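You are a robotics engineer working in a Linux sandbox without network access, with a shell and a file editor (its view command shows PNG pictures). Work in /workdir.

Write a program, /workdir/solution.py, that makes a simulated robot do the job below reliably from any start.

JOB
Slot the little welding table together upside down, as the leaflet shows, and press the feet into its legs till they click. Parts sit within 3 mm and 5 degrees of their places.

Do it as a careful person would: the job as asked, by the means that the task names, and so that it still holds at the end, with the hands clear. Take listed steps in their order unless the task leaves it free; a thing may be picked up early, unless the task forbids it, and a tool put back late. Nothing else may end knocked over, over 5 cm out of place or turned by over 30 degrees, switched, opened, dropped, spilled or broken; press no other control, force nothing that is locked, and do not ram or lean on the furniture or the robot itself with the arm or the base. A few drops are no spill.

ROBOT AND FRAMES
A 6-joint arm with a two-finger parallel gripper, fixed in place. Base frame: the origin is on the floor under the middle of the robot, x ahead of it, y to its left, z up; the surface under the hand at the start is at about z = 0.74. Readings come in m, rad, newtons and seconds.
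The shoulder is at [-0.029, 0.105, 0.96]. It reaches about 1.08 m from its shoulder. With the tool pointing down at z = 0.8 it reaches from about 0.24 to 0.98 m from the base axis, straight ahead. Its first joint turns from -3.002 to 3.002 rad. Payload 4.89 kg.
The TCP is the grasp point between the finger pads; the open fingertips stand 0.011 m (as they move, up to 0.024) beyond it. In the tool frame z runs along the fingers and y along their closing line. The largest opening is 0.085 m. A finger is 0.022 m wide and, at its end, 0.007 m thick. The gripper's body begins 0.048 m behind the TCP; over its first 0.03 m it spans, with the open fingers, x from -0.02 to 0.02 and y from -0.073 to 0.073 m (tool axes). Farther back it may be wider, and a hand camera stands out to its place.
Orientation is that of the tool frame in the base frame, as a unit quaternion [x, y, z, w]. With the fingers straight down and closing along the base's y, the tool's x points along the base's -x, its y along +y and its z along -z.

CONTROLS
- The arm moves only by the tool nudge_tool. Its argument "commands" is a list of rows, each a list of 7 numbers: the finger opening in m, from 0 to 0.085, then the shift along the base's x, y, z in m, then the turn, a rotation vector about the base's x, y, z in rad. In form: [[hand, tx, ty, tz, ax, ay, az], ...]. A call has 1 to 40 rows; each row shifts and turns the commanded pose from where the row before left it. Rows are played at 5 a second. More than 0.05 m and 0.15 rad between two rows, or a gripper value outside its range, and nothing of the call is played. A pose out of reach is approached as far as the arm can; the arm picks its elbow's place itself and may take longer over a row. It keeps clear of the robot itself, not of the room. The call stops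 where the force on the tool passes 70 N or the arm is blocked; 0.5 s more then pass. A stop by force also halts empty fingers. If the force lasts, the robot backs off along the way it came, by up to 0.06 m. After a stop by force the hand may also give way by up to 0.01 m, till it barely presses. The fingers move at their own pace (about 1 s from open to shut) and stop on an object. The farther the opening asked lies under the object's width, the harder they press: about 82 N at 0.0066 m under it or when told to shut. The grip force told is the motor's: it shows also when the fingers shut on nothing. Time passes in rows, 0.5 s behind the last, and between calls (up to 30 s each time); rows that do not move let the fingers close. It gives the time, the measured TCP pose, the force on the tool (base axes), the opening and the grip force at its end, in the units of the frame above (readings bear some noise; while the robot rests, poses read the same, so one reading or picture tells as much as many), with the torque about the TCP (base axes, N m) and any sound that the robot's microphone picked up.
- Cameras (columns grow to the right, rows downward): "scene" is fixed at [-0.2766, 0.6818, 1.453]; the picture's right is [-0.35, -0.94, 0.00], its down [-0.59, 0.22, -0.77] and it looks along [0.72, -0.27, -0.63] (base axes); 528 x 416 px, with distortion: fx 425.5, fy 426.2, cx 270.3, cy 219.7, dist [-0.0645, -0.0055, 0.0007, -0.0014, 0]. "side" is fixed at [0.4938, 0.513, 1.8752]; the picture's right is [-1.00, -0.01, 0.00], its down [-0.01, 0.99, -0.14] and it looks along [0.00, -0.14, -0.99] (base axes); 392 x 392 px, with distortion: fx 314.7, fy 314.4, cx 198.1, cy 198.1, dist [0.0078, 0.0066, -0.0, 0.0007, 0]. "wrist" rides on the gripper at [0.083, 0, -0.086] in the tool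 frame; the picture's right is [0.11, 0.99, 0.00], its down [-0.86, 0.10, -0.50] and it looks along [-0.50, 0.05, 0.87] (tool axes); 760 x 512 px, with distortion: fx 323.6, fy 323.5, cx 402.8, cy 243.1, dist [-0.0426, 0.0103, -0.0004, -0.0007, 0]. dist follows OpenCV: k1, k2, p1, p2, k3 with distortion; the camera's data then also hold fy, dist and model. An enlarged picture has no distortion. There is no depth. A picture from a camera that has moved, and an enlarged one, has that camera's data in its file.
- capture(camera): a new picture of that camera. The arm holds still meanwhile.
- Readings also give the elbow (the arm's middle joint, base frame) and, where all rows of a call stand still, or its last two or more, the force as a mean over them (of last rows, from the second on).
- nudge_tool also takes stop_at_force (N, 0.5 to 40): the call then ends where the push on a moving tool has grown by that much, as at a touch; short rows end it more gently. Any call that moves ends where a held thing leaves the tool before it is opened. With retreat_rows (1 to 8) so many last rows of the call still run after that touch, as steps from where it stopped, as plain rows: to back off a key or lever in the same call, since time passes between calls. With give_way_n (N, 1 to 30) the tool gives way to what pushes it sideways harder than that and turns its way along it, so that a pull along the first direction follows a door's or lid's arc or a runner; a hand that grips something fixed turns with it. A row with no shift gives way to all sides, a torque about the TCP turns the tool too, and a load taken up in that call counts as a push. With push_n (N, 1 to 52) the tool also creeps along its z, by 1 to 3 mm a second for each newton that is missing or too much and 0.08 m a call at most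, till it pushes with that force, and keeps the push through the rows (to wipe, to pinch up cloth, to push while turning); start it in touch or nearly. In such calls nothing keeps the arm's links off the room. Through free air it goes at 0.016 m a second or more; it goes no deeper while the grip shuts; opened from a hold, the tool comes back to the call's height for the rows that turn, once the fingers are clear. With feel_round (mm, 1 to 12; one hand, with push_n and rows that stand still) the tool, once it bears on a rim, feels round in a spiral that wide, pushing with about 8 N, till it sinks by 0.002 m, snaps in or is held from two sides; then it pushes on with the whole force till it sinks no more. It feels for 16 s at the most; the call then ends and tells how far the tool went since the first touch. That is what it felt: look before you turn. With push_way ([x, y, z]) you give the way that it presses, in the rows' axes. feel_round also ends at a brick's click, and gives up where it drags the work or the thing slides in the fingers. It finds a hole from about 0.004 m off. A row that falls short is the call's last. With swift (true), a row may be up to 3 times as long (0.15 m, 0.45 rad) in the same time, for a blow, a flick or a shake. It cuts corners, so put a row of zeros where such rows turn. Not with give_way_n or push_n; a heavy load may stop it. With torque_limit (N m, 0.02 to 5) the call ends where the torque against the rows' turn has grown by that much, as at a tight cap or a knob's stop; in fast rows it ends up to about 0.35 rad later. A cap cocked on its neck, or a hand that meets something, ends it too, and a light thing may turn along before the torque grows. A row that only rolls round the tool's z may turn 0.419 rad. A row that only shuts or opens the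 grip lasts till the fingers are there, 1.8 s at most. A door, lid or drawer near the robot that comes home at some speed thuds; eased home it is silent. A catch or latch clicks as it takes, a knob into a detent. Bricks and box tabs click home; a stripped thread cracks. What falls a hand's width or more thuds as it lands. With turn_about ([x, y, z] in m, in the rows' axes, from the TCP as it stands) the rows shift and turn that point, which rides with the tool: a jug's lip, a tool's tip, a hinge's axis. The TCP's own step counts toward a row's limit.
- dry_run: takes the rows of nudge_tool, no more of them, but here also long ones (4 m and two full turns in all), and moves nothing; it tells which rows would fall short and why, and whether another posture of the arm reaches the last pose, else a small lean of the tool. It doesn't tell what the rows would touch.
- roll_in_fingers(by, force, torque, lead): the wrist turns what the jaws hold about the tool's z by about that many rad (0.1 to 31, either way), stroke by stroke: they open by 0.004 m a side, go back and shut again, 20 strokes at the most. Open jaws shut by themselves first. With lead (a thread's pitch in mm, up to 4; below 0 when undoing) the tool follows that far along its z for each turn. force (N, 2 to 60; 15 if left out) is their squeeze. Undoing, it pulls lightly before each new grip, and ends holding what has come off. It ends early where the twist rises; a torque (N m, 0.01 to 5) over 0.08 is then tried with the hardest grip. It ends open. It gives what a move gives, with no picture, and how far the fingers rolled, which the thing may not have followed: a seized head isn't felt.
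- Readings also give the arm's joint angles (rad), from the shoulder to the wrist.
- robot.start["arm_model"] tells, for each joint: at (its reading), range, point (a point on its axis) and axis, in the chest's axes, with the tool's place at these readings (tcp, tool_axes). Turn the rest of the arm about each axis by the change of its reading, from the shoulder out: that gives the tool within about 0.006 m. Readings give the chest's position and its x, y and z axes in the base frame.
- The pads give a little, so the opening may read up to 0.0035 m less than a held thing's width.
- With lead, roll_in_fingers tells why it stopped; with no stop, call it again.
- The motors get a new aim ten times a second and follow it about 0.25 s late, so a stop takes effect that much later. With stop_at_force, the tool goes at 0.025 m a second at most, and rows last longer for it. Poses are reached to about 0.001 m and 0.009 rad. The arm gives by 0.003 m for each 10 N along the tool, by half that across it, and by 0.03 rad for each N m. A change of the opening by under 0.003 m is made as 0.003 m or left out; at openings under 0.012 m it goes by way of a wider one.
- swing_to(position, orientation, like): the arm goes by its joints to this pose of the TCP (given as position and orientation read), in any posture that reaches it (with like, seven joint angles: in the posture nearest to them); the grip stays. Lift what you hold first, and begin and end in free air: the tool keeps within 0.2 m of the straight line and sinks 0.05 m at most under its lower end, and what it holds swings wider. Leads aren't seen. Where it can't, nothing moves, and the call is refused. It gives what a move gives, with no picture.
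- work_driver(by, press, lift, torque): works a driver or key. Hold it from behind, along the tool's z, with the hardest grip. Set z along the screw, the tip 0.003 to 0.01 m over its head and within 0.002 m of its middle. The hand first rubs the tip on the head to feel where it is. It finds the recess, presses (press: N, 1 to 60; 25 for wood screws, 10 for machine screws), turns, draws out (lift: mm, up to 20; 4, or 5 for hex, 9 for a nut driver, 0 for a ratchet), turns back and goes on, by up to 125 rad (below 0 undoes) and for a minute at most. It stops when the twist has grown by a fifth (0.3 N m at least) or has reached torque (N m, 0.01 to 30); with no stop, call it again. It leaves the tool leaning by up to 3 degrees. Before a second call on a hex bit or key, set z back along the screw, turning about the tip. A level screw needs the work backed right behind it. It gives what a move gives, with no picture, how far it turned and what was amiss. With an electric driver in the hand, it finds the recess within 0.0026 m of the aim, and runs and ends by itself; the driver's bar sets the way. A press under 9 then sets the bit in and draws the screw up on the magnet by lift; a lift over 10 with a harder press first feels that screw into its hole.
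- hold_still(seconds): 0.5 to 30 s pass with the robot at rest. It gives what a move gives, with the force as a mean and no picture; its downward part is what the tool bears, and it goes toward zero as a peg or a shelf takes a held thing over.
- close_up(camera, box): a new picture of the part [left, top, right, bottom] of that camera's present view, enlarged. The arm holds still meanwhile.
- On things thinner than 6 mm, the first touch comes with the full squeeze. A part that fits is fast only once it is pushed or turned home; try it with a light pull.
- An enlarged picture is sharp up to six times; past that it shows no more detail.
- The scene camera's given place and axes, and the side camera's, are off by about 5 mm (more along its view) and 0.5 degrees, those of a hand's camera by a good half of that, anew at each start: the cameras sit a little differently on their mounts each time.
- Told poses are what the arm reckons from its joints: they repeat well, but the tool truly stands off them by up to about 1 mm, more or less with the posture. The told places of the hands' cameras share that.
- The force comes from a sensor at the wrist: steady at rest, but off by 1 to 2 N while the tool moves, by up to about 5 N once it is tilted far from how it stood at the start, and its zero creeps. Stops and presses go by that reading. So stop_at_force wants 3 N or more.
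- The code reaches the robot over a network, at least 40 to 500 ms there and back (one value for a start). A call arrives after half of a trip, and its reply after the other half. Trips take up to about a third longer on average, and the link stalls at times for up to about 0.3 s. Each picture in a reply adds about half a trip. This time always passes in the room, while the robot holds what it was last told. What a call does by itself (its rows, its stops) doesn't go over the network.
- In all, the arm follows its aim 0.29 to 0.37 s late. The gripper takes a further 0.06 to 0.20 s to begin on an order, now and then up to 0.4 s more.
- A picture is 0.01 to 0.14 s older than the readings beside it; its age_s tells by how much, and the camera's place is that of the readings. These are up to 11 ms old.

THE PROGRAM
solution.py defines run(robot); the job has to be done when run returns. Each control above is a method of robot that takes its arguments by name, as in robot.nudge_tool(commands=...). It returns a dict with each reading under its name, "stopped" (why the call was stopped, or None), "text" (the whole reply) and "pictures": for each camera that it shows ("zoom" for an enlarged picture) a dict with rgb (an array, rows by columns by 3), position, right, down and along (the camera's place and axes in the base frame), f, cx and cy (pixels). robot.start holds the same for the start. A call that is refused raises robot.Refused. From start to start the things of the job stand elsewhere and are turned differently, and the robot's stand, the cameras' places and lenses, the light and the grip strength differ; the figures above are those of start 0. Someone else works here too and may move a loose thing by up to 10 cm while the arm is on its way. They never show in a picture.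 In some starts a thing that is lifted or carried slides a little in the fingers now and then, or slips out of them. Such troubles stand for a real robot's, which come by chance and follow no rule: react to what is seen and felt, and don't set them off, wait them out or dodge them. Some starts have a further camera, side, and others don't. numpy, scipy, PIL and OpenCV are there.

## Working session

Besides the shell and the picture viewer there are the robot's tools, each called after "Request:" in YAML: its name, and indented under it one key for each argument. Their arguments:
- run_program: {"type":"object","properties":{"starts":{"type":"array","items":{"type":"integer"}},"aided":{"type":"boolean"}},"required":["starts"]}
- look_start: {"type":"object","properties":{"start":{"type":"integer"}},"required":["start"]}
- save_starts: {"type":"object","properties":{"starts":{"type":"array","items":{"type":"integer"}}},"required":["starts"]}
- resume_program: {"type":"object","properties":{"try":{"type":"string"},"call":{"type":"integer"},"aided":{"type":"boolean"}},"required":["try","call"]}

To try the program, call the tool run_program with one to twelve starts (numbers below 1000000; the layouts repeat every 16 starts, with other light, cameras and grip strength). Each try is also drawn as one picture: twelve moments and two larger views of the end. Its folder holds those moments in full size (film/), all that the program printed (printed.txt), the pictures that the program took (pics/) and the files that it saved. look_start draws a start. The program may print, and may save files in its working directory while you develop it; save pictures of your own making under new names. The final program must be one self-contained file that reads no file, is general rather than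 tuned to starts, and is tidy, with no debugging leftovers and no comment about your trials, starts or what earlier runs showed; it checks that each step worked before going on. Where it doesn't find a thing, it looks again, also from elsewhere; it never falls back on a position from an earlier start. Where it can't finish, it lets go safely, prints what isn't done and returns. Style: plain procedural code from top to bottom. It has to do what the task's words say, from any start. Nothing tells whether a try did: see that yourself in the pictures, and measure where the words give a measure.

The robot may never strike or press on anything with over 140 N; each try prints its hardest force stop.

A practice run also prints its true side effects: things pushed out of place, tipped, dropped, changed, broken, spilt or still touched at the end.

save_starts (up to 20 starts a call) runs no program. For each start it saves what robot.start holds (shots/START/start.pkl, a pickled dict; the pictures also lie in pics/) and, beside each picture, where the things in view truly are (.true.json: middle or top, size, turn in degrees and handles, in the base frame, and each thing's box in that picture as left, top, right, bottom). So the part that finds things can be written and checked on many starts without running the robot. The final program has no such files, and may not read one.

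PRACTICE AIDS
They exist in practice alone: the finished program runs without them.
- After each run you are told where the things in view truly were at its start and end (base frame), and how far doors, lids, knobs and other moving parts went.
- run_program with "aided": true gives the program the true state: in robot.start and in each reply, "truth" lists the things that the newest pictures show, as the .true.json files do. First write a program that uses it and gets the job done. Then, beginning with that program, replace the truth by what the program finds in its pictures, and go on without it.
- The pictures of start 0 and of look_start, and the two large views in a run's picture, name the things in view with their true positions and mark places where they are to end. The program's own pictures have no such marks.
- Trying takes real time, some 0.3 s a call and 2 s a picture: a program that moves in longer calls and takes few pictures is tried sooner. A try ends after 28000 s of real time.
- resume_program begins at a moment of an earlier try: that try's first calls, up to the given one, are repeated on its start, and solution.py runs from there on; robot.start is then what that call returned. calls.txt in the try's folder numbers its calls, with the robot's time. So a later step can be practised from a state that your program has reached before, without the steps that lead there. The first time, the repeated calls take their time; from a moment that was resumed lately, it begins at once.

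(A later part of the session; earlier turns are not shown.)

View /workdir/dev/m_scene.png

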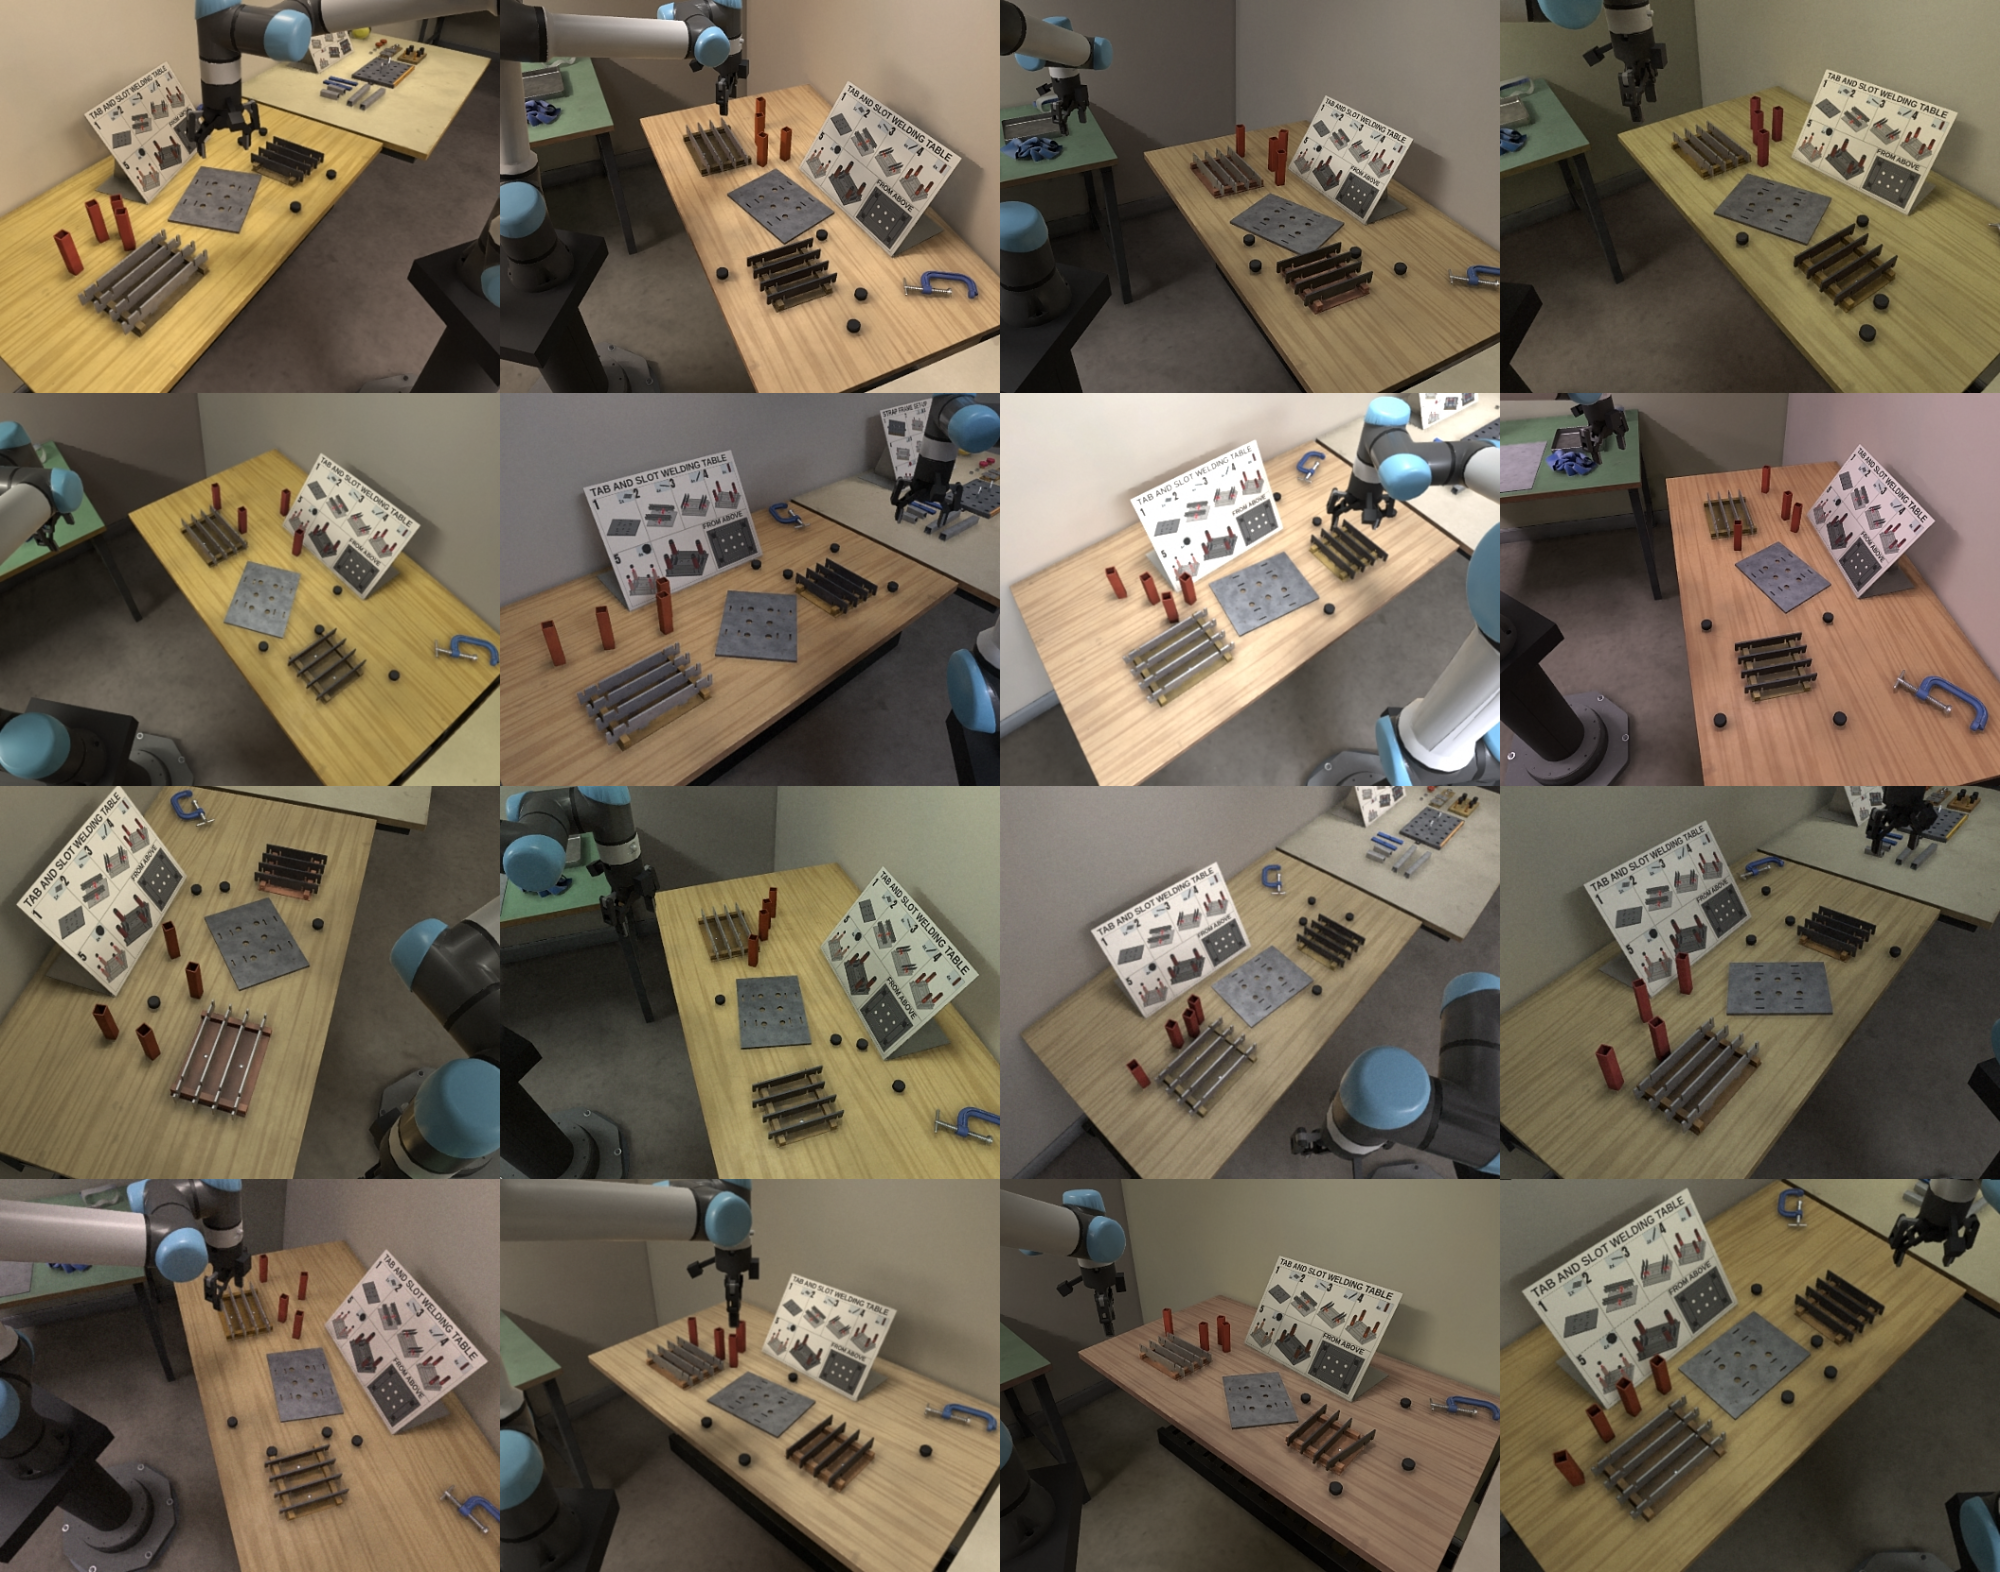

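View /workdir/dev/m_wrist.png

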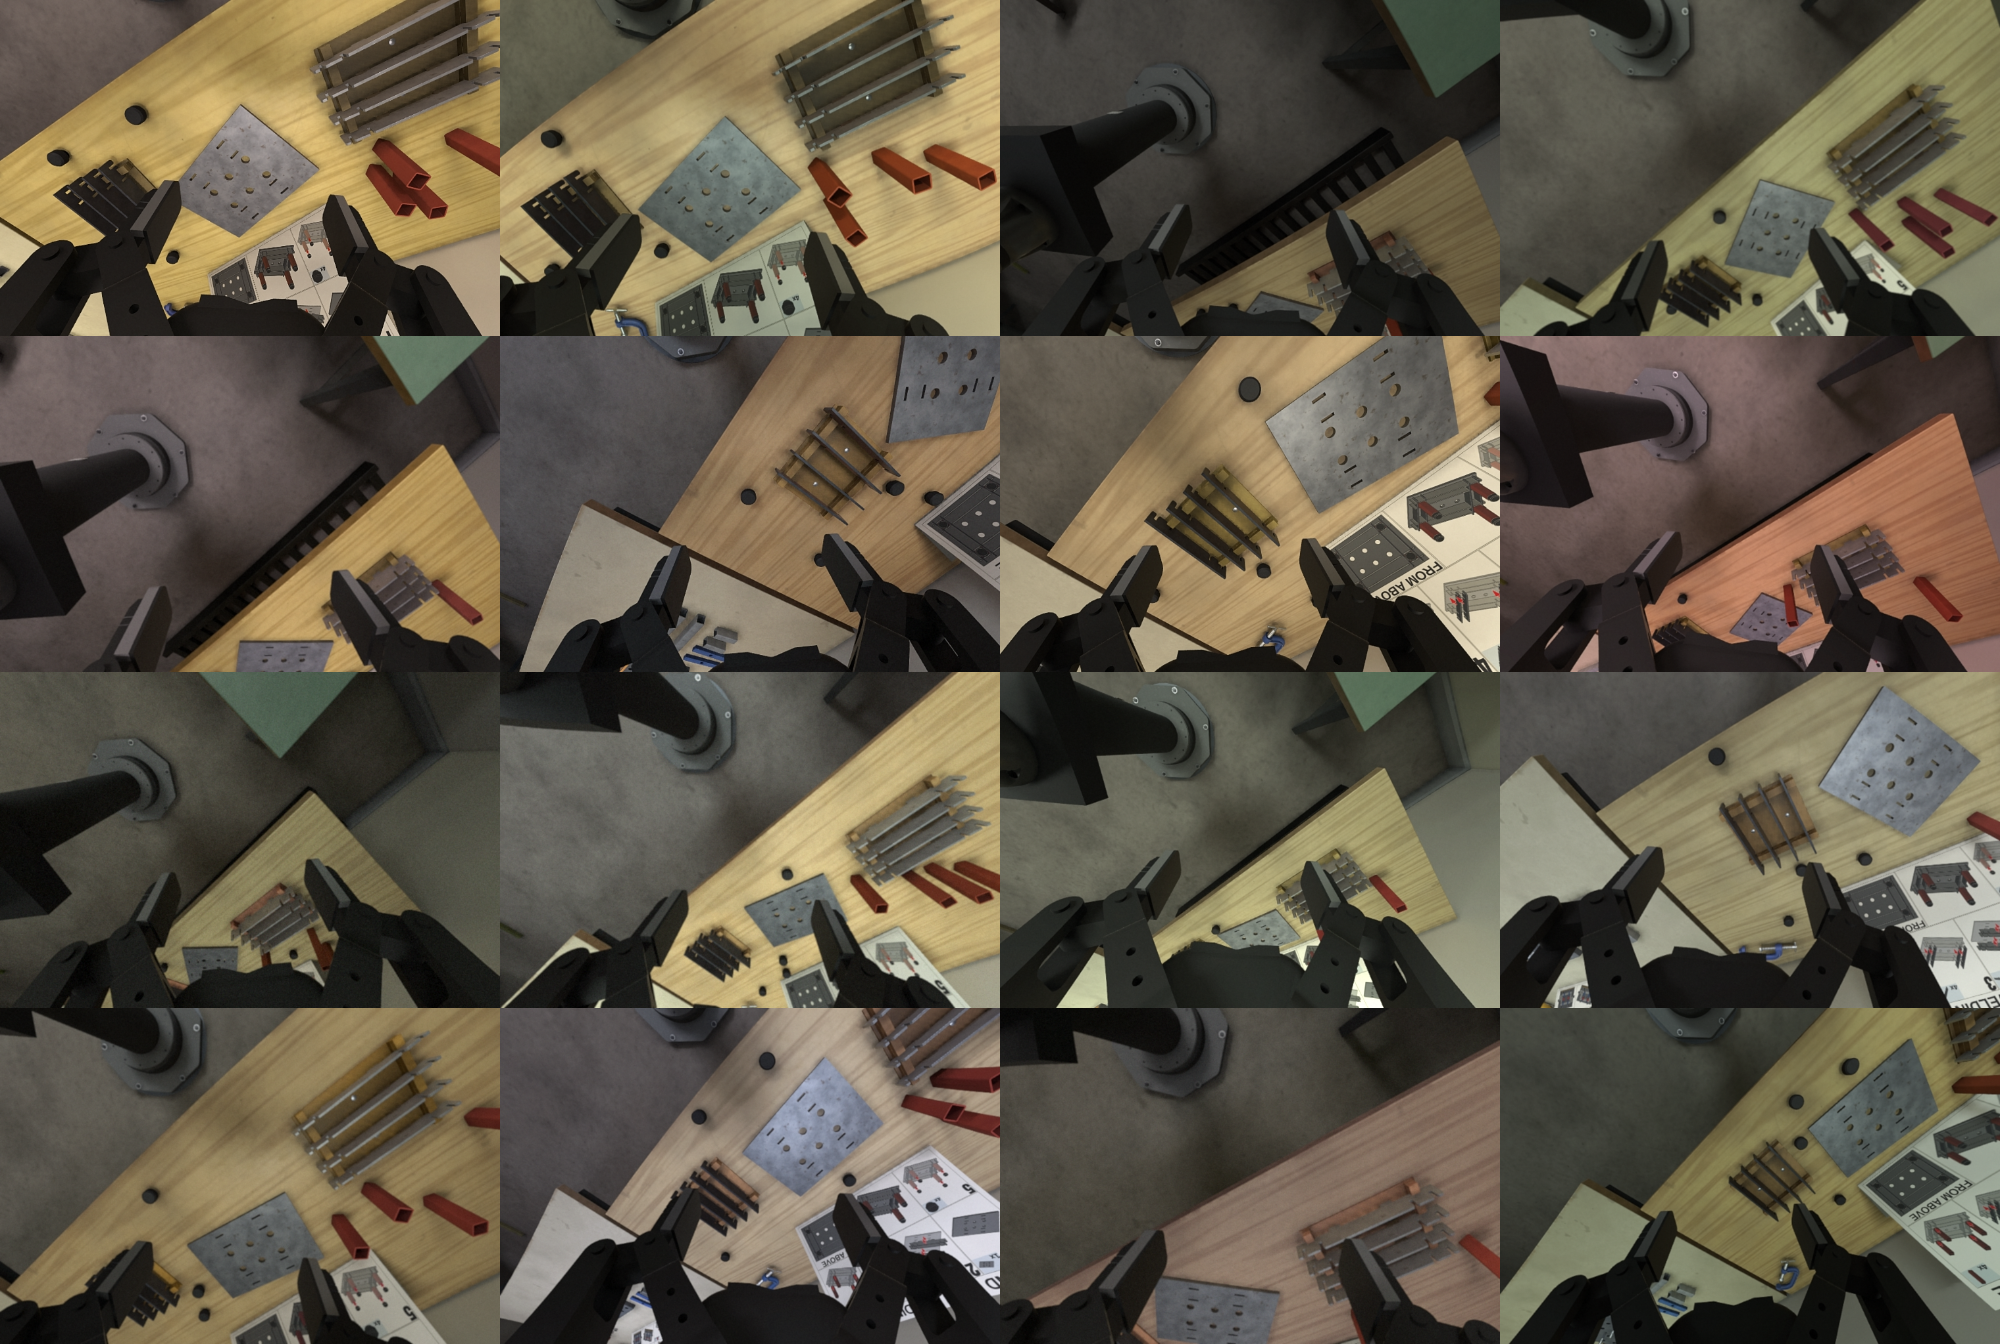

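View /workdir/dev/m_lay.png

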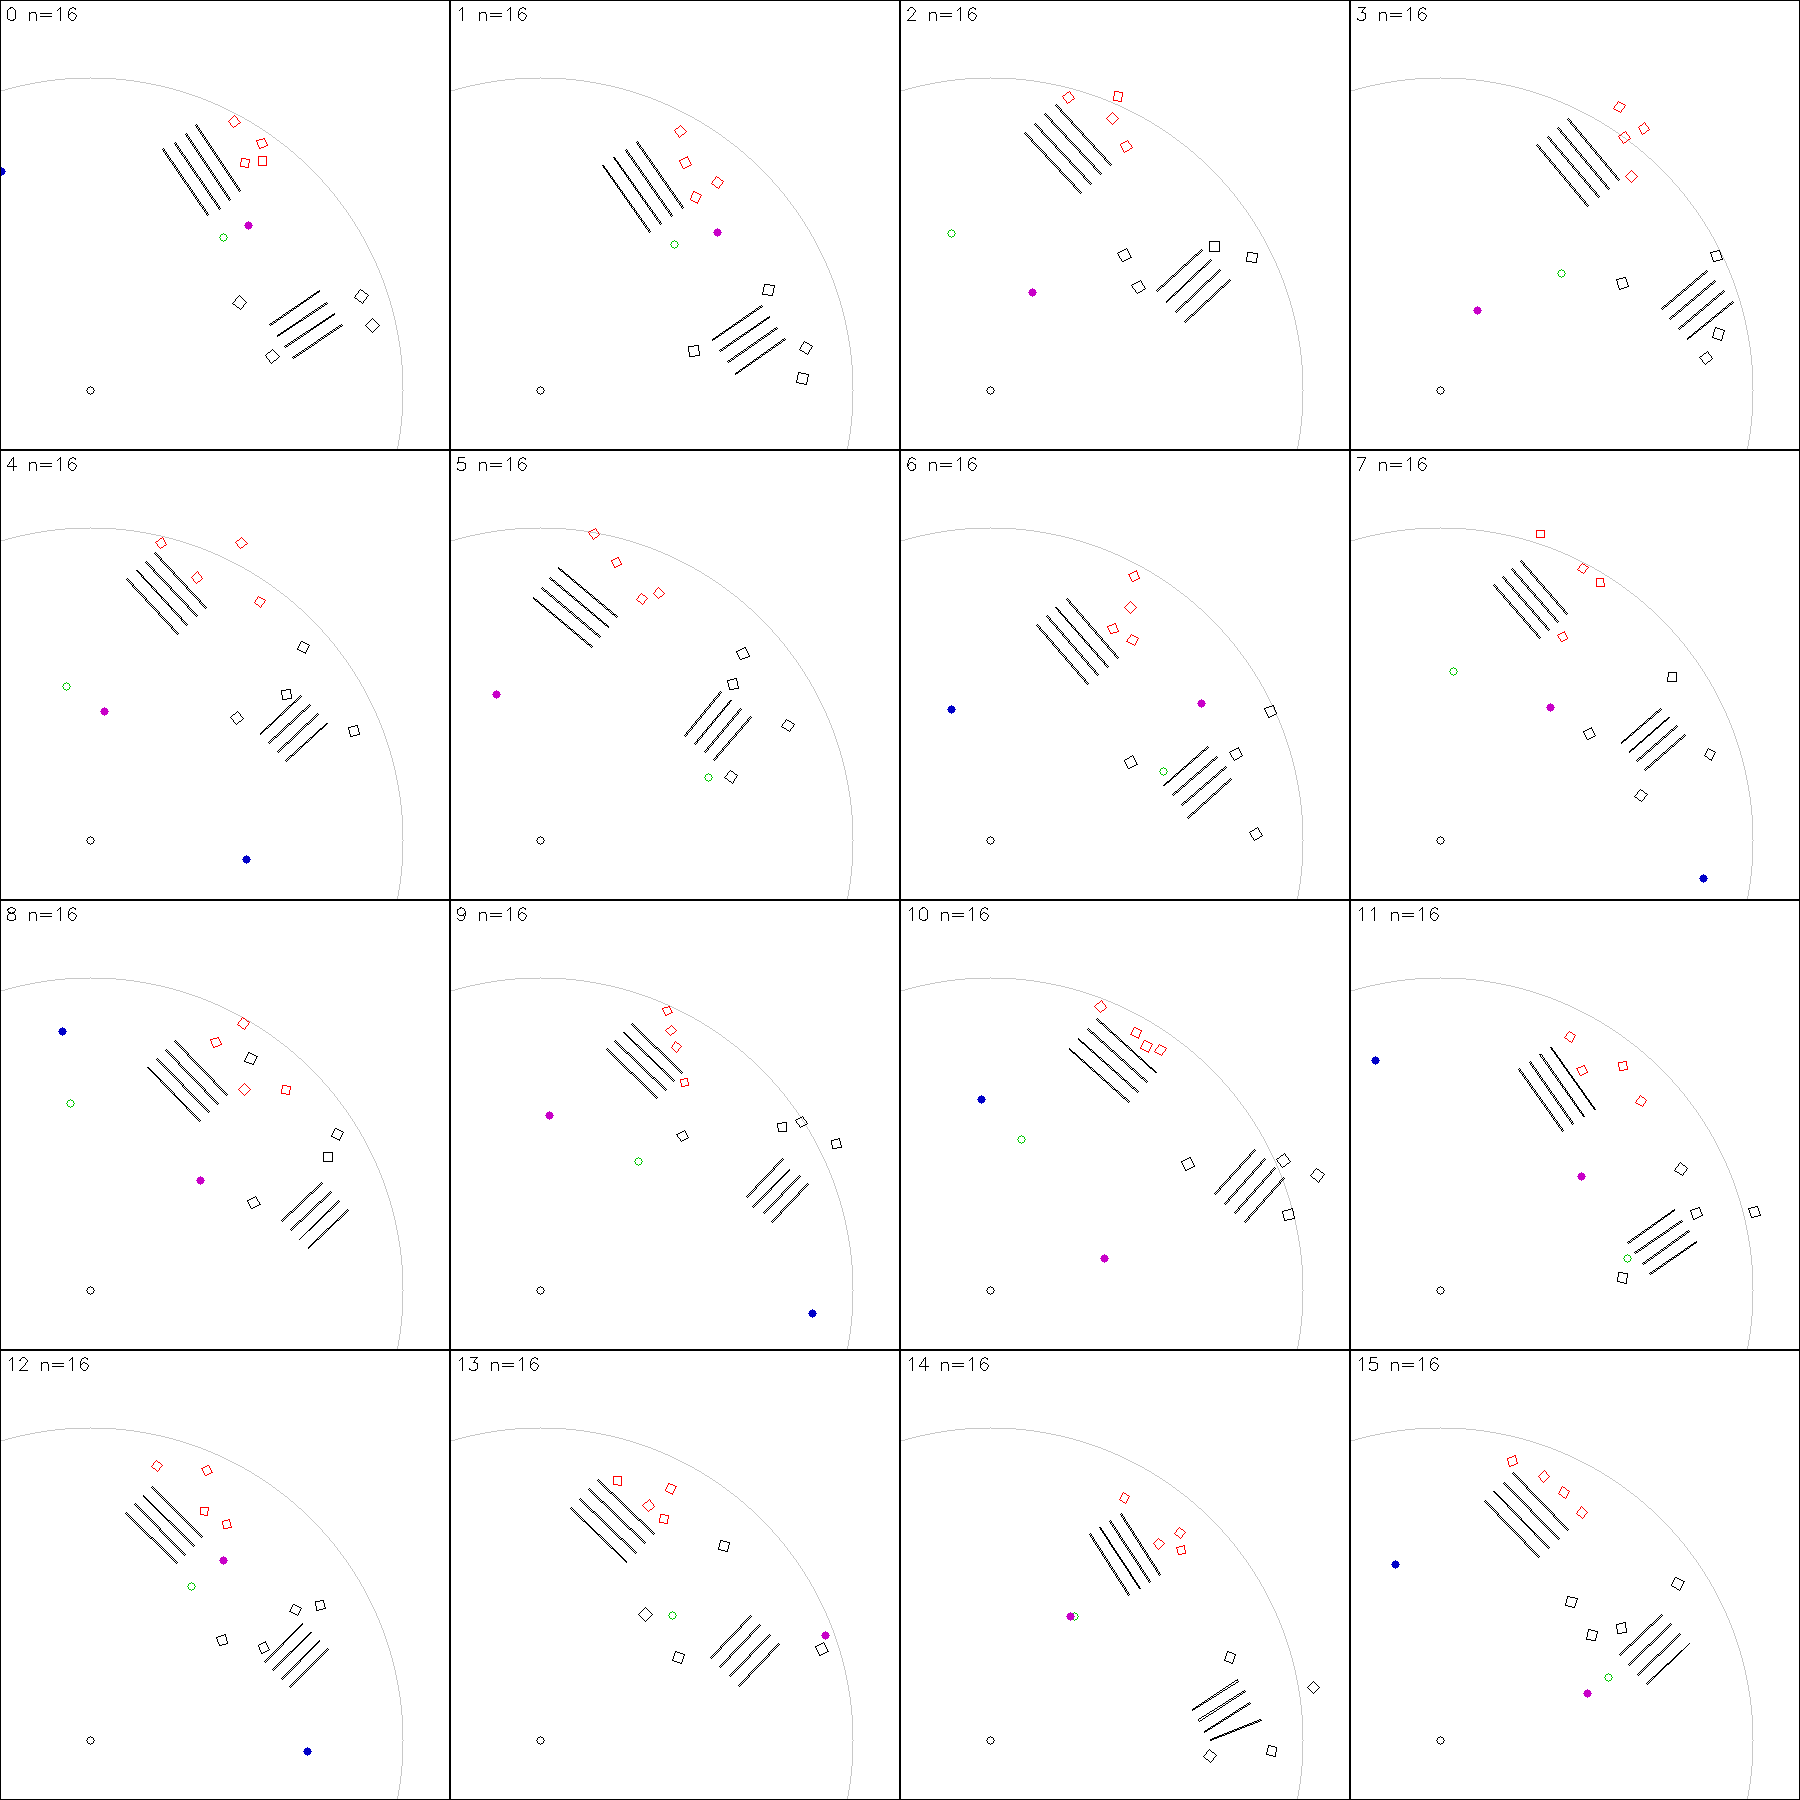

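```bash
cd /workdir; python3 -c "
import pickle,numpy as np
np.set_printoptions(precision=4,suppress=True,linewidth=200)
from scipy.spatial.transform import Rotation as R
for s in range(16):
    d=pickle.load(open(f'shots/{s}/start.pkl','rb'))
    m=d['arm_model'];p=np.array(m['point']+[m['tcp']])
    w=d['pictures']['wrist'];T=R.from_quat(d['orientation']).as_matrix()
    print(s,d['chest position'],p[0],np.linalg.norm(np.diff(p,axis=0),axis=1),T.T@(w['position']-d['position']),T.T@w['along'],T.T@w['right'],w['dist'][:2])
"; grep -A5 'START 14' dev/summ.txt
cat > solution.py <<'E'
import numpy as np, pickle
from scipy.spatial.transform import Rotation as Rot
S={}
def down(yaw,pitch=0):
    # tool x points along heading yaw
    R=np.array([[np.cos(yaw),np.sin(yaw),0],[np.sin(yaw),-np.cos(yaw),0],[0,0,-1.]]).T
    return R@Rot.from_rotvec([0,pitch,0]).as_matrix()
def go(robot,p,R,g=0.085,**k):
    d=np.array(p)-S['p'];w=Rot.from_matrix(R@S['R'].T).as_rotvec()
    n=int(max(np.linalg.norm(d)/.045,np.linalg.norm(w)/.14))+1
    r=robot.nudge_tool(commands=[[g,*(d/n),*(w/n)]]*n,**k)
    S['p']=np.array(p);S['R']=R
    print(r['text'],list(r['pictures']),list(r))
    return r
def proj(c,P):
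    d=np.array(P)-c['position'];z=d@c['along']
    return np.array([c['cx']+c['f']*(d@c['right'])/z,c['cy']+c['f']*(d@c['down'])/z])
def run(robot):
    s=robot.start
    S['p']=np.array(s['position']);S['R']=Rot.from_quat(s['orientation']).as_matrix()
    print(s.get('truth'))
    w=s['pictures']['wrist'];cp=S['R'].T@(w['position']-S['p']);ca=S['R'].T@w['along']
    out=[]
    def look(P,dist,yaw,pitch,z=None):
        R=down(yaw,pitch)
        go(robot,np.array(P)-R@ca*dist-R@cp,R)
        r=robot.capture(camera='wrist');out.append(r['pictures']['wrist'])
        for b in z or []:
            r=robot.close_up(camera='wrist',box=b);out.append(r['pictures']['zoom']);print(r['text'],{k:(v if k!='rgb' else v.shape) for k,v in out[-1].items()})
    a=np.radians(35)
    look([.72,.56,.84],.36,a+np.pi,-.35,[[200,60,600,400],[200,100,400,250],[400,100,600,250],[200,230,400,380],[400,230,600,380]])
    look([.53,.42,.74],.30,a+np.pi,.5,[[200,60,600,400]])
    look([.32,.635,.76],.30,a+np.pi,.5,[[200,60,600,400]])
    look([.27,.598,.76],.26,a+np.pi,-.6,[[200,160,600,330]])
    look([.53,.42,.74],.36,a+np.pi,0)
    look([.65,.16,.76],.30,a+np.pi,.5,[[200,60,600,400]])
    look([.616,.21,.764],.26,a+np.pi/2,-.5,[[250,160,550,330]])
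    look([.53,.2,.74],.36,a+np.pi,0)
    look([.482,.121,.745],.2,a+np.pi,-.8,[[340,200,460,300]])
E
```

```text
0 [0.0, 0.0002, 0.96] [0.06 0.   0.  ] [0.138  0.     0.4447 0.392  0.1269 0.1414 0.142 ] [ 0.0831 -0.0004 -0.0851] [-0.4978  0.0523  0.8658] [0.1099 0.9939 0.0032] [-0.0426  0.0103]
1 [0.0, 0.0001, 0.96] [0.06 0.   0.  ] [0.138  0.     0.4447 0.392  0.127  0.1413 0.1421] [ 0.0781  0.0031 -0.0801] [-0.404   0.026   0.9144] [0.1019 0.9946 0.0168] [-0.0514 -0.004 ]
2 [0.0, 0.0, 0.96] [0.06 0.   0.  ] [0.138  0.     0.4447 0.392  0.127  0.1415 0.142 ] [ 0.0824  0.0042 -0.0861] [-0.4296 -0.0647  0.9007] [-0.0025  0.9975  0.0704] [-0.0905  0.0163]
3 [0.0001, -0.0, 0.96] [0.06 0.   0.  ] [0.138  0.     0.4447 0.392  0.1271 0.1414 0.142 ] [ 0.0851 -0.0013 -0.0843] [-0.372   0.0296  0.9278] [-0.0458  0.9977 -0.0502] [-0.0194 -0.004 ]
4 [0.0001, 0.0001, 0.96] [0.06 0.   0.  ] [0.138  0.     0.4447 0.3919 0.127  0.1414 0.142 ] [ 0.0847 -0.0006 -0.0823] [-0.3675  0.0697  0.9274] [-0.0453  0.9946 -0.0927] [-0.052   0.0082]
5 [-0.0001, -0.0001, 0.96] [0.06 0.   0.  ] [0.138  0.     0.4447 0.392  0.127  0.1415 0.142 ] [ 0.082  -0.0055 -0.0808] [-0.4271  0.0192  0.904 ] [-0.055   0.9974 -0.0472] [-0.0215 -0.0022]
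6 [0.0, -0.0, 0.9599] [0.06 0.   0.  ] [0.138  0.     0.4447 0.3921 0.1271 0.1414 0.1421] [ 0.0787  0.0044 -0.083 ] [-0.4551  0.0173  0.8903] [-0.0342  0.9987 -0.0369] [-0.0312  0.0007]
7 [0.0, -0.0, 0.9599] [0.06 0.   0.  ] [0.138  0.     0.4447 0.392  0.127  0.1414 0.1421] [ 0.0792  0.0022 -0.0852] [-0.438 -0.041  0.898] [0.0581 0.9955 0.0738] [-0.0319  0.0078]
8 [-0.0002, -0.0001, 0.9601] [0.06 0.   0.  ] [0.138  0.     0.4448 0.392  0.1269 0.1414 0.142 ] [ 0.0787  0.0013 -0.08  ] [-0.4734 -0.0077  0.8808] [-0.0883  0.9954 -0.0388] [-0.0448  0.0212]
9 [0.0001, -0.0001, 0.9601] [0.06 0.   0.  ] [0.138  0.     0.4447 0.392  0.127  0.1414 0.142 ] [ 0.0853  0.0007 -0.0848] [-0.3623 -0.0319  0.9315] [0.0517 0.9972 0.0542] [-0.0328  0.0137]
10 [-0.0001, -0.0001, 0.96] [0.06 0.   0.  ] [0.138  0.     0.4448 0.392  0.1271 0.1415 0.1421] [ 0.074  -0.0004 -0.0809] [-0.4575  0.051   0.8878] [ 0.0938  0.9956 -0.0089] [-0.0546  0.0194]
11 [0.0001, 0.0, 0.9601] [0.06 0.   0.  ] [0.138  0.     0.4447 0.392  0.1271 0.1414 0.1421] [ 0.0791  0.0041 -0.0838] [-0.4987  0.0548  0.865 ] [0.113  0.9936 0.0023] [-0.0528  0.004 ]
12 [0.0001, -0.0001, 0.96] [0.06 0.   0.  ] [0.138  0.     0.4447 0.392  0.127  0.1414 0.142 ] [ 0.0819  0.0035 -0.0832] [-0.3523  0.0194  0.9357] [0.1013 0.9946 0.0176] [-0.0553  0.01  ]
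13 [-0.0002, -0.0002, 0.9599] [0.06 0.   0.  ] [0.138  0.     0.4448 0.3921 0.1271 0.1414 0.142 ] [ 0.0744 -0.005  -0.0815] [-0.5057 -0.0147  0.8626] [0.0239 0.9992 0.0311] [-0.0941  0.0251]
14 [-0.0001, 0.0001, 0.9599] [0.06 0.   0.  ] [0.138  0.     0.4447 0.392  0.127  0.1414 0.1421] [ 0.0761  0.0005 -0.0843] [-0.3654 -0.0017  0.9308] [0.0401 0.999  0.0176] [-0.0437 -0.0077]
15 [-0.0, 0.0001, 0.9601] [0.06 0.   0.  ] [0.138  0.     0.4448 0.392  0.127  0.1414 0.1421] [ 0.0829  0.0034 -0.0786] [-0.4537  0.0634  0.8889] [-0.0123  0.9969 -0.0773] [-0.026   0.0087]
START 14 [0.2629, 0.3854, 0.9921] [-0.001, 1.0, 0.0, 0.0] ['scene', 'wrist', 'side'] [((416, 528, 3), 391), ((512, 760, 3), 353), ((392, 392, 3), 394)]
    cross rib [0.704, 0.14, 0.771] [0.004, 0.169, 0.031] -57.0 0 [0.755, 0.786] {}
    cross rib [0.725, 0.107, 0.771] [0.004, 0.169, 0.031] -57.0 0 [0.755, 0.786] {}
    cross rib [0.741, 0.071, 0.771] [0.004, 0.169, 0.031] -57.0 0 [0.755, 0.786] {}
    cross rib [0.768, 0.031, 0.771] [0.004, 0.169, 0.031] -68.0 0 [0.755, 0.786] {}
    long rib [0.373, 0.548, 0.767] [0.227, 0.004, 0.038] -57.0 0 [0.748, 0.786] {}
```

Request:
run_program:
  starts: [1]
  aided: true

```text
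start 1: the program ran to its end; ended at 33 s after 29 calls; force stops 0; side effects: none; picture: runs/002_start1/film.png
truly, at the start (base frame, m): long rib middle [0.27, 0.598, 0.76], turned -55.0 degrees; cross rib middle [0.616, 0.21, 0.764], turned -55.0 degrees; table leg middle [0.438, 0.809, 0.792], turned -50.0 degrees; long rib middle [0.305, 0.623, 0.76], turned -55.0 degrees; cross rib middle [0.64, 0.175, 0.764], turned -55.0 degrees; table leg middle [0.555, 0.648, 0.792], turned -36.0 degrees; long rib middle [0.34, 0.647, 0.76], turned -55.0 degrees; cross rib middle [0.664, 0.14, 0.764], turned -55.0 degrees; table leg middle [0.455, 0.711, 0.792], turned -61.0 degrees; long rib middle [0.375, 0.671, 0.76], turned -55.0 degrees; cross rib middle [0.688, 0.105, 0.764], turned -55.0 degrees; table leg middle [0.487, 0.602, 0.792], turned -25.0 degrees; rubber foot middle [0.831, 0.131, 0.745], turned 149.0 degrees; rubber foot middle [0.82, 0.035, 0.745], turned 169.0 degrees; rubber foot middle [0.482, 0.121, 0.745], turned -173.0 degrees; rubber foot middle [0.714, 0.312, 0.745], turned 83.0 degrees
truly, at the end (base frame, m): long rib middle [0.27, 0.598, 0.76], turned -55.0 degrees; cross rib middle [0.616, 0.21, 0.764], turned -55.0 degrees; table leg middle [0.438, 0.809, 0.792], turned -50.0 degrees; long rib middle [0.305, 0.623, 0.76], turned -55.0 degrees; cross rib middle [0.64, 0.175, 0.764], turned -55.0 degrees; table leg middle [0.555, 0.648, 0.792], turned -36.0 degrees; long rib middle [0.34, 0.647, 0.76], turned -55.0 degrees; cross rib middle [0.664, 0.14, 0.764], turned -55.0 degrees; table leg middle [0.455, 0.711, 0.792], turned -61.0 degrees; long rib middle [0.375, 0.671, 0.76], turned -55.0 degrees; cross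 rib middle [0.688, 0.105, 0.764], turned -55.0 degrees; table leg middle [0.487, 0.602, 0.792], turned -25.0 degrees; rubber foot middle [0.831, 0.131, 0.745], turned 149.0 degrees; rubber foot middle [0.82, 0.035, 0.745], turned 169.0 degrees; rubber foot middle [0.482, 0.121, 0.745], turned -173.0 degrees; rubber foot middle [0.714, 0.312, 0.745], turned 83.0 degrees
71, -4.363]
chest position: [0.0, 0.0001, 0.96]
chest axes: [[1.0, 0.0001, 0.0], [-0.0001, 1.0, 0.0], [0.0, 0.0, 1.0]] [] ['stopped', 'text', 'clock', 'position', 'orientation', 'ft_force', 'ft_torque', 'grip_width', 'finger_force', 'joint angles', 'elbow', "joints allow a turn about the tool's z of", 'chest position', 'chest axes', 'truth', 'pictures']
2.49 times; it has an f, cx and cy of its own {'position': array([0.4919, 0.374 , 0.9241]), 'right': array([ 0.7662,  0.6396, -0.0616]), 'down': array([ 0.429 , -0.4377,  0.7902]), 'along': array([ 0.4785, -0.6318, -0.6097]), 'f': 871.1, 'cx': 302.1, 'cy': 299.2, 'age_s': 0.04, 'rgb': (511, 760, 3)}
clock: 29.8
position: [0.4822, 0.1507, 0.9915]
orientation: [-0.3, 0.954, 0.001, 0.001]
ft_force: [0.2, -0.3, 0.2]
ft_torque: [0.05, 0.04, 0.0]
grip_width: 0.0853
finger_force: 0.1
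joint angles: [0.038, -0.082, 0.0, 2.046, 1.965, 1.569, -0.572]
elbow: [0.025, 0.0059, 1.3842]
joints allow a turn about the tool's z of: [3.491, -2.443]
chest position: [0.0, 0.0001, 0.96]
chest axes: [[1.0, 0.0, 0.0], [0.0, 1.0, 0.0], [0.0, 0.0, 1.0]] [] ['stopped', 'text', 'clock', 'position', 'orientation', 'ft_force', 'ft_torque', 'grip_width', 'finger_force', 'joint angles', 'elbow', "joints allow a turn about the tool's z of", 'chest position', 'chest axes', 'truth', 'pictures']
clock: 32.2
position: [0.4386, 0.0893, 0.8576]
orientation: [-0.288, 0.91, 0.09, 0.284]
ft_force: [1.0, 0.2, 2.6]
ft_torque: [-0.18, 0.38, 0.0]
grip_width: 0.0853
finger_force: 0.1
joint angles: [-0.49, -0.061, 0.0, 2.782, 3.023, 1.037, -1.018]
elbow: [0.0399, 0.0179, 1.3839]
out of reach, approached as far as the arm can: row 5 (row 5: the arm would meet the robot's body; short by 0.014 m and 0.052 rad)
joints allow a turn about the tool's z of: [4.014, -1.92]
chest position: [-0.0001, 0.0001, 0.96]
chest axes: [[1.0, -0.0001, 0.0001], [0.0001, 1.0, 0.0], [-0.0001, 0.0, 1.0]] [] ['stopped', 'text', 'clock', 'position', 'orientation', 'ft_force', 'ft_torque', 'grip_width', 'finger_force', 'joint angles', 'elbow', 'out of reach, approached as far as the arm can', "joints allow a turn about the tool's z of", 'chest position', 'chest axes', 'truth', 'pictures']
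5.08 times; it has an f, cx and cy of its own {'position': array([0.3472, 0.029 , 0.8787]), 'right': array([-0.632 ,  0.7717, -0.0718]), 'down': array([0.3671, 0.3796, 0.8493]), 'along': array([ 0.6826,  0.5102, -0.5231]), 'f': 1775.9, 'cx': 226.3, 'cy': 317.2, 'age_s': 0.035, 'rgb': (511, 760, 3)}
```

```bash
cd /workdir; ls runs/002_start1 runs/002_start1/*/; cat runs/002_start1/calls.txt | cut -c1-200| head -12; grep -i "reach\|allow" runs/002_start1/printed.txt | cut -c1-200 | grep -v chest
```

```text
runs/002_start1:
calls.txt
film
film.png
pics
printed.txt
solution.py

runs/002_start1/film/:
00_0s.png
01_7s.png
02_7s.png
03_14s.png
04_14s.png
05_21s.png
06_21s.png
07_26s.png
08_26s.png
09_32s.png
10_32s.png
11_33s.png

runs/002_start1/pics/:
000_scene.json
000_scene.png
000_side.json
000_side.png
000_wrist.json
000_wrist.png
002_wrist.json
002_wrist.png
003_zoom.json
003_zoom.png
004_zoom.json
004_zoom.png
005_zoom.json
005_zoom.png
006_zoom.json
006_zoom.png
007_zoom.json
007_zoom.png
010_wrist.json
010_wrist.png
011_zoom.json
011_zoom.png
013_wrist.json
013_wrist.png
014_zoom.json
014_zoom.png
017_wrist.json
017_wrist.png
018_zoom.json
018_zoom.png
020_wrist.json
020_wrist.png
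023_wrist.json
023_wrist.png
024_zoom.json
024_zoom.png
026_wrist.json
026_wrist.png
027_zoom.json
027_zoom.png
030_wrist.json
030_wrist.png
033_wrist.json
033_wrist.png
034_zoom.json
034_zoom.png
1 2.0 s nudge_tool
2 2.3 s capture
3 2.8 s close_up
4 3.3 s close_up
5 3.8 s close_up
6 4.2 s close_up
7 4.7 s close_up
8 7.2 s nudge_tool
9 7.5 s capture
10 8.0 s close_up
11 10.7 s nudge_tool
12 11.0 s capture
joints allow a turn about the tool's z of: [3.142, -2.967]
joints allow a turn about the tool's z of: [3.142, -2.967]
joints allow a turn about the tool's z of: [2.793, -3.316]
joints allow a turn about the tool's z of: [2.443, -3.491]
joints allow a turn about the tool's z of: [3.142, -2.793]
joints allow a turn about the tool's z of: [3.316, -2.618]
joints allow a turn about the tool's z of: [1.571, -4.363]
joints allow a turn about the tool's z of: [3.491, -2.443]
out of reach, approached as far as the arm can: row 5 (row 5: the arm would meet the robot's body; short by 0.014 m and 0.052 rad)
joints allow a turn about the tool's z of: [4.014, -1.92]
```

View /workdir/runs/002_start1/film.png

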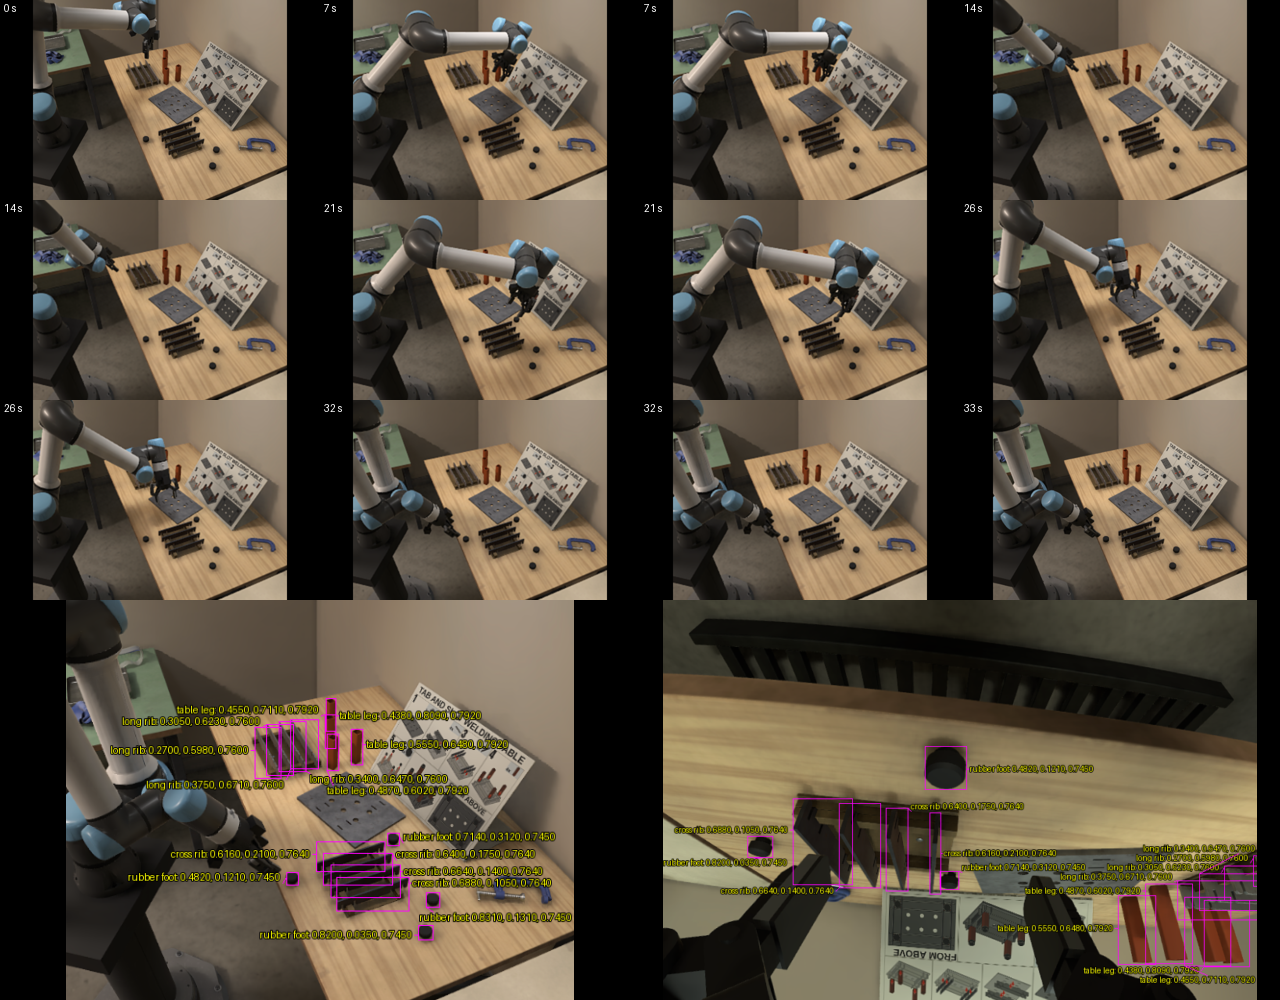

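```bash
cd /workdir; cat > dev/mont.py <<'E'
import sys,cv2,numpy as np
def mont(ims,cols,w=None):
    w=w or ims[0].shape[1]
    ims=[cv2.resize(i,(w,int(i.shape[0]*w/i.shape[1])),interpolation=cv2.INTER_AREA if w<i.shape[1] else cv2.INTER_CUBIC) for i in ims]
    rows=[]
    for k in range(0,len(ims),cols):
        r=ims[k:k+cols];h=max(i.shape[0] for i in r)
        r=[np.pad(i,((0,h-i.shape[0]),(0,0),(0,0))) for i in r]+[np.zeros((h,w,3),np.uint8)]*(cols-len(r))
        rows.append(np.hstack(r))
    return np.vstack(rows)
if __name__=='__main__':
    out,cols,w,opt=sys.argv[1],int(sys.argv[2]),int(sys.argv[3]),sys.argv[4]
    ims=[cv2.imread(f) for f in sys.argv[5:]]
    if 'r' in opt: ims=[i[::-1,::-1].copy() for i in ims]
    if 'g' in opt: ims=[(255*(i/255.)**.6).astype(np.uint8) for i in ims]
    if 'n' in opt:
        for i,f in zip(ims,sys.argv[5:]): cv2.putText(i,f.split('/')[-1][:-4],(5,25),0,.8,(0,255,255),2)
    cv2.imwrite(out,mont(ims,cols,w))
E
P=runs/002_start1/pics; python3 dev/mont.py dev/a.png 2 760 r $P/00{7,6,5,4,3,2}_*.png;python3 dev/mont.py dev/b.png 2 760 rg $P/0{11,14,18,27,24,34}_zoom.png
```

```text
(no output)
```

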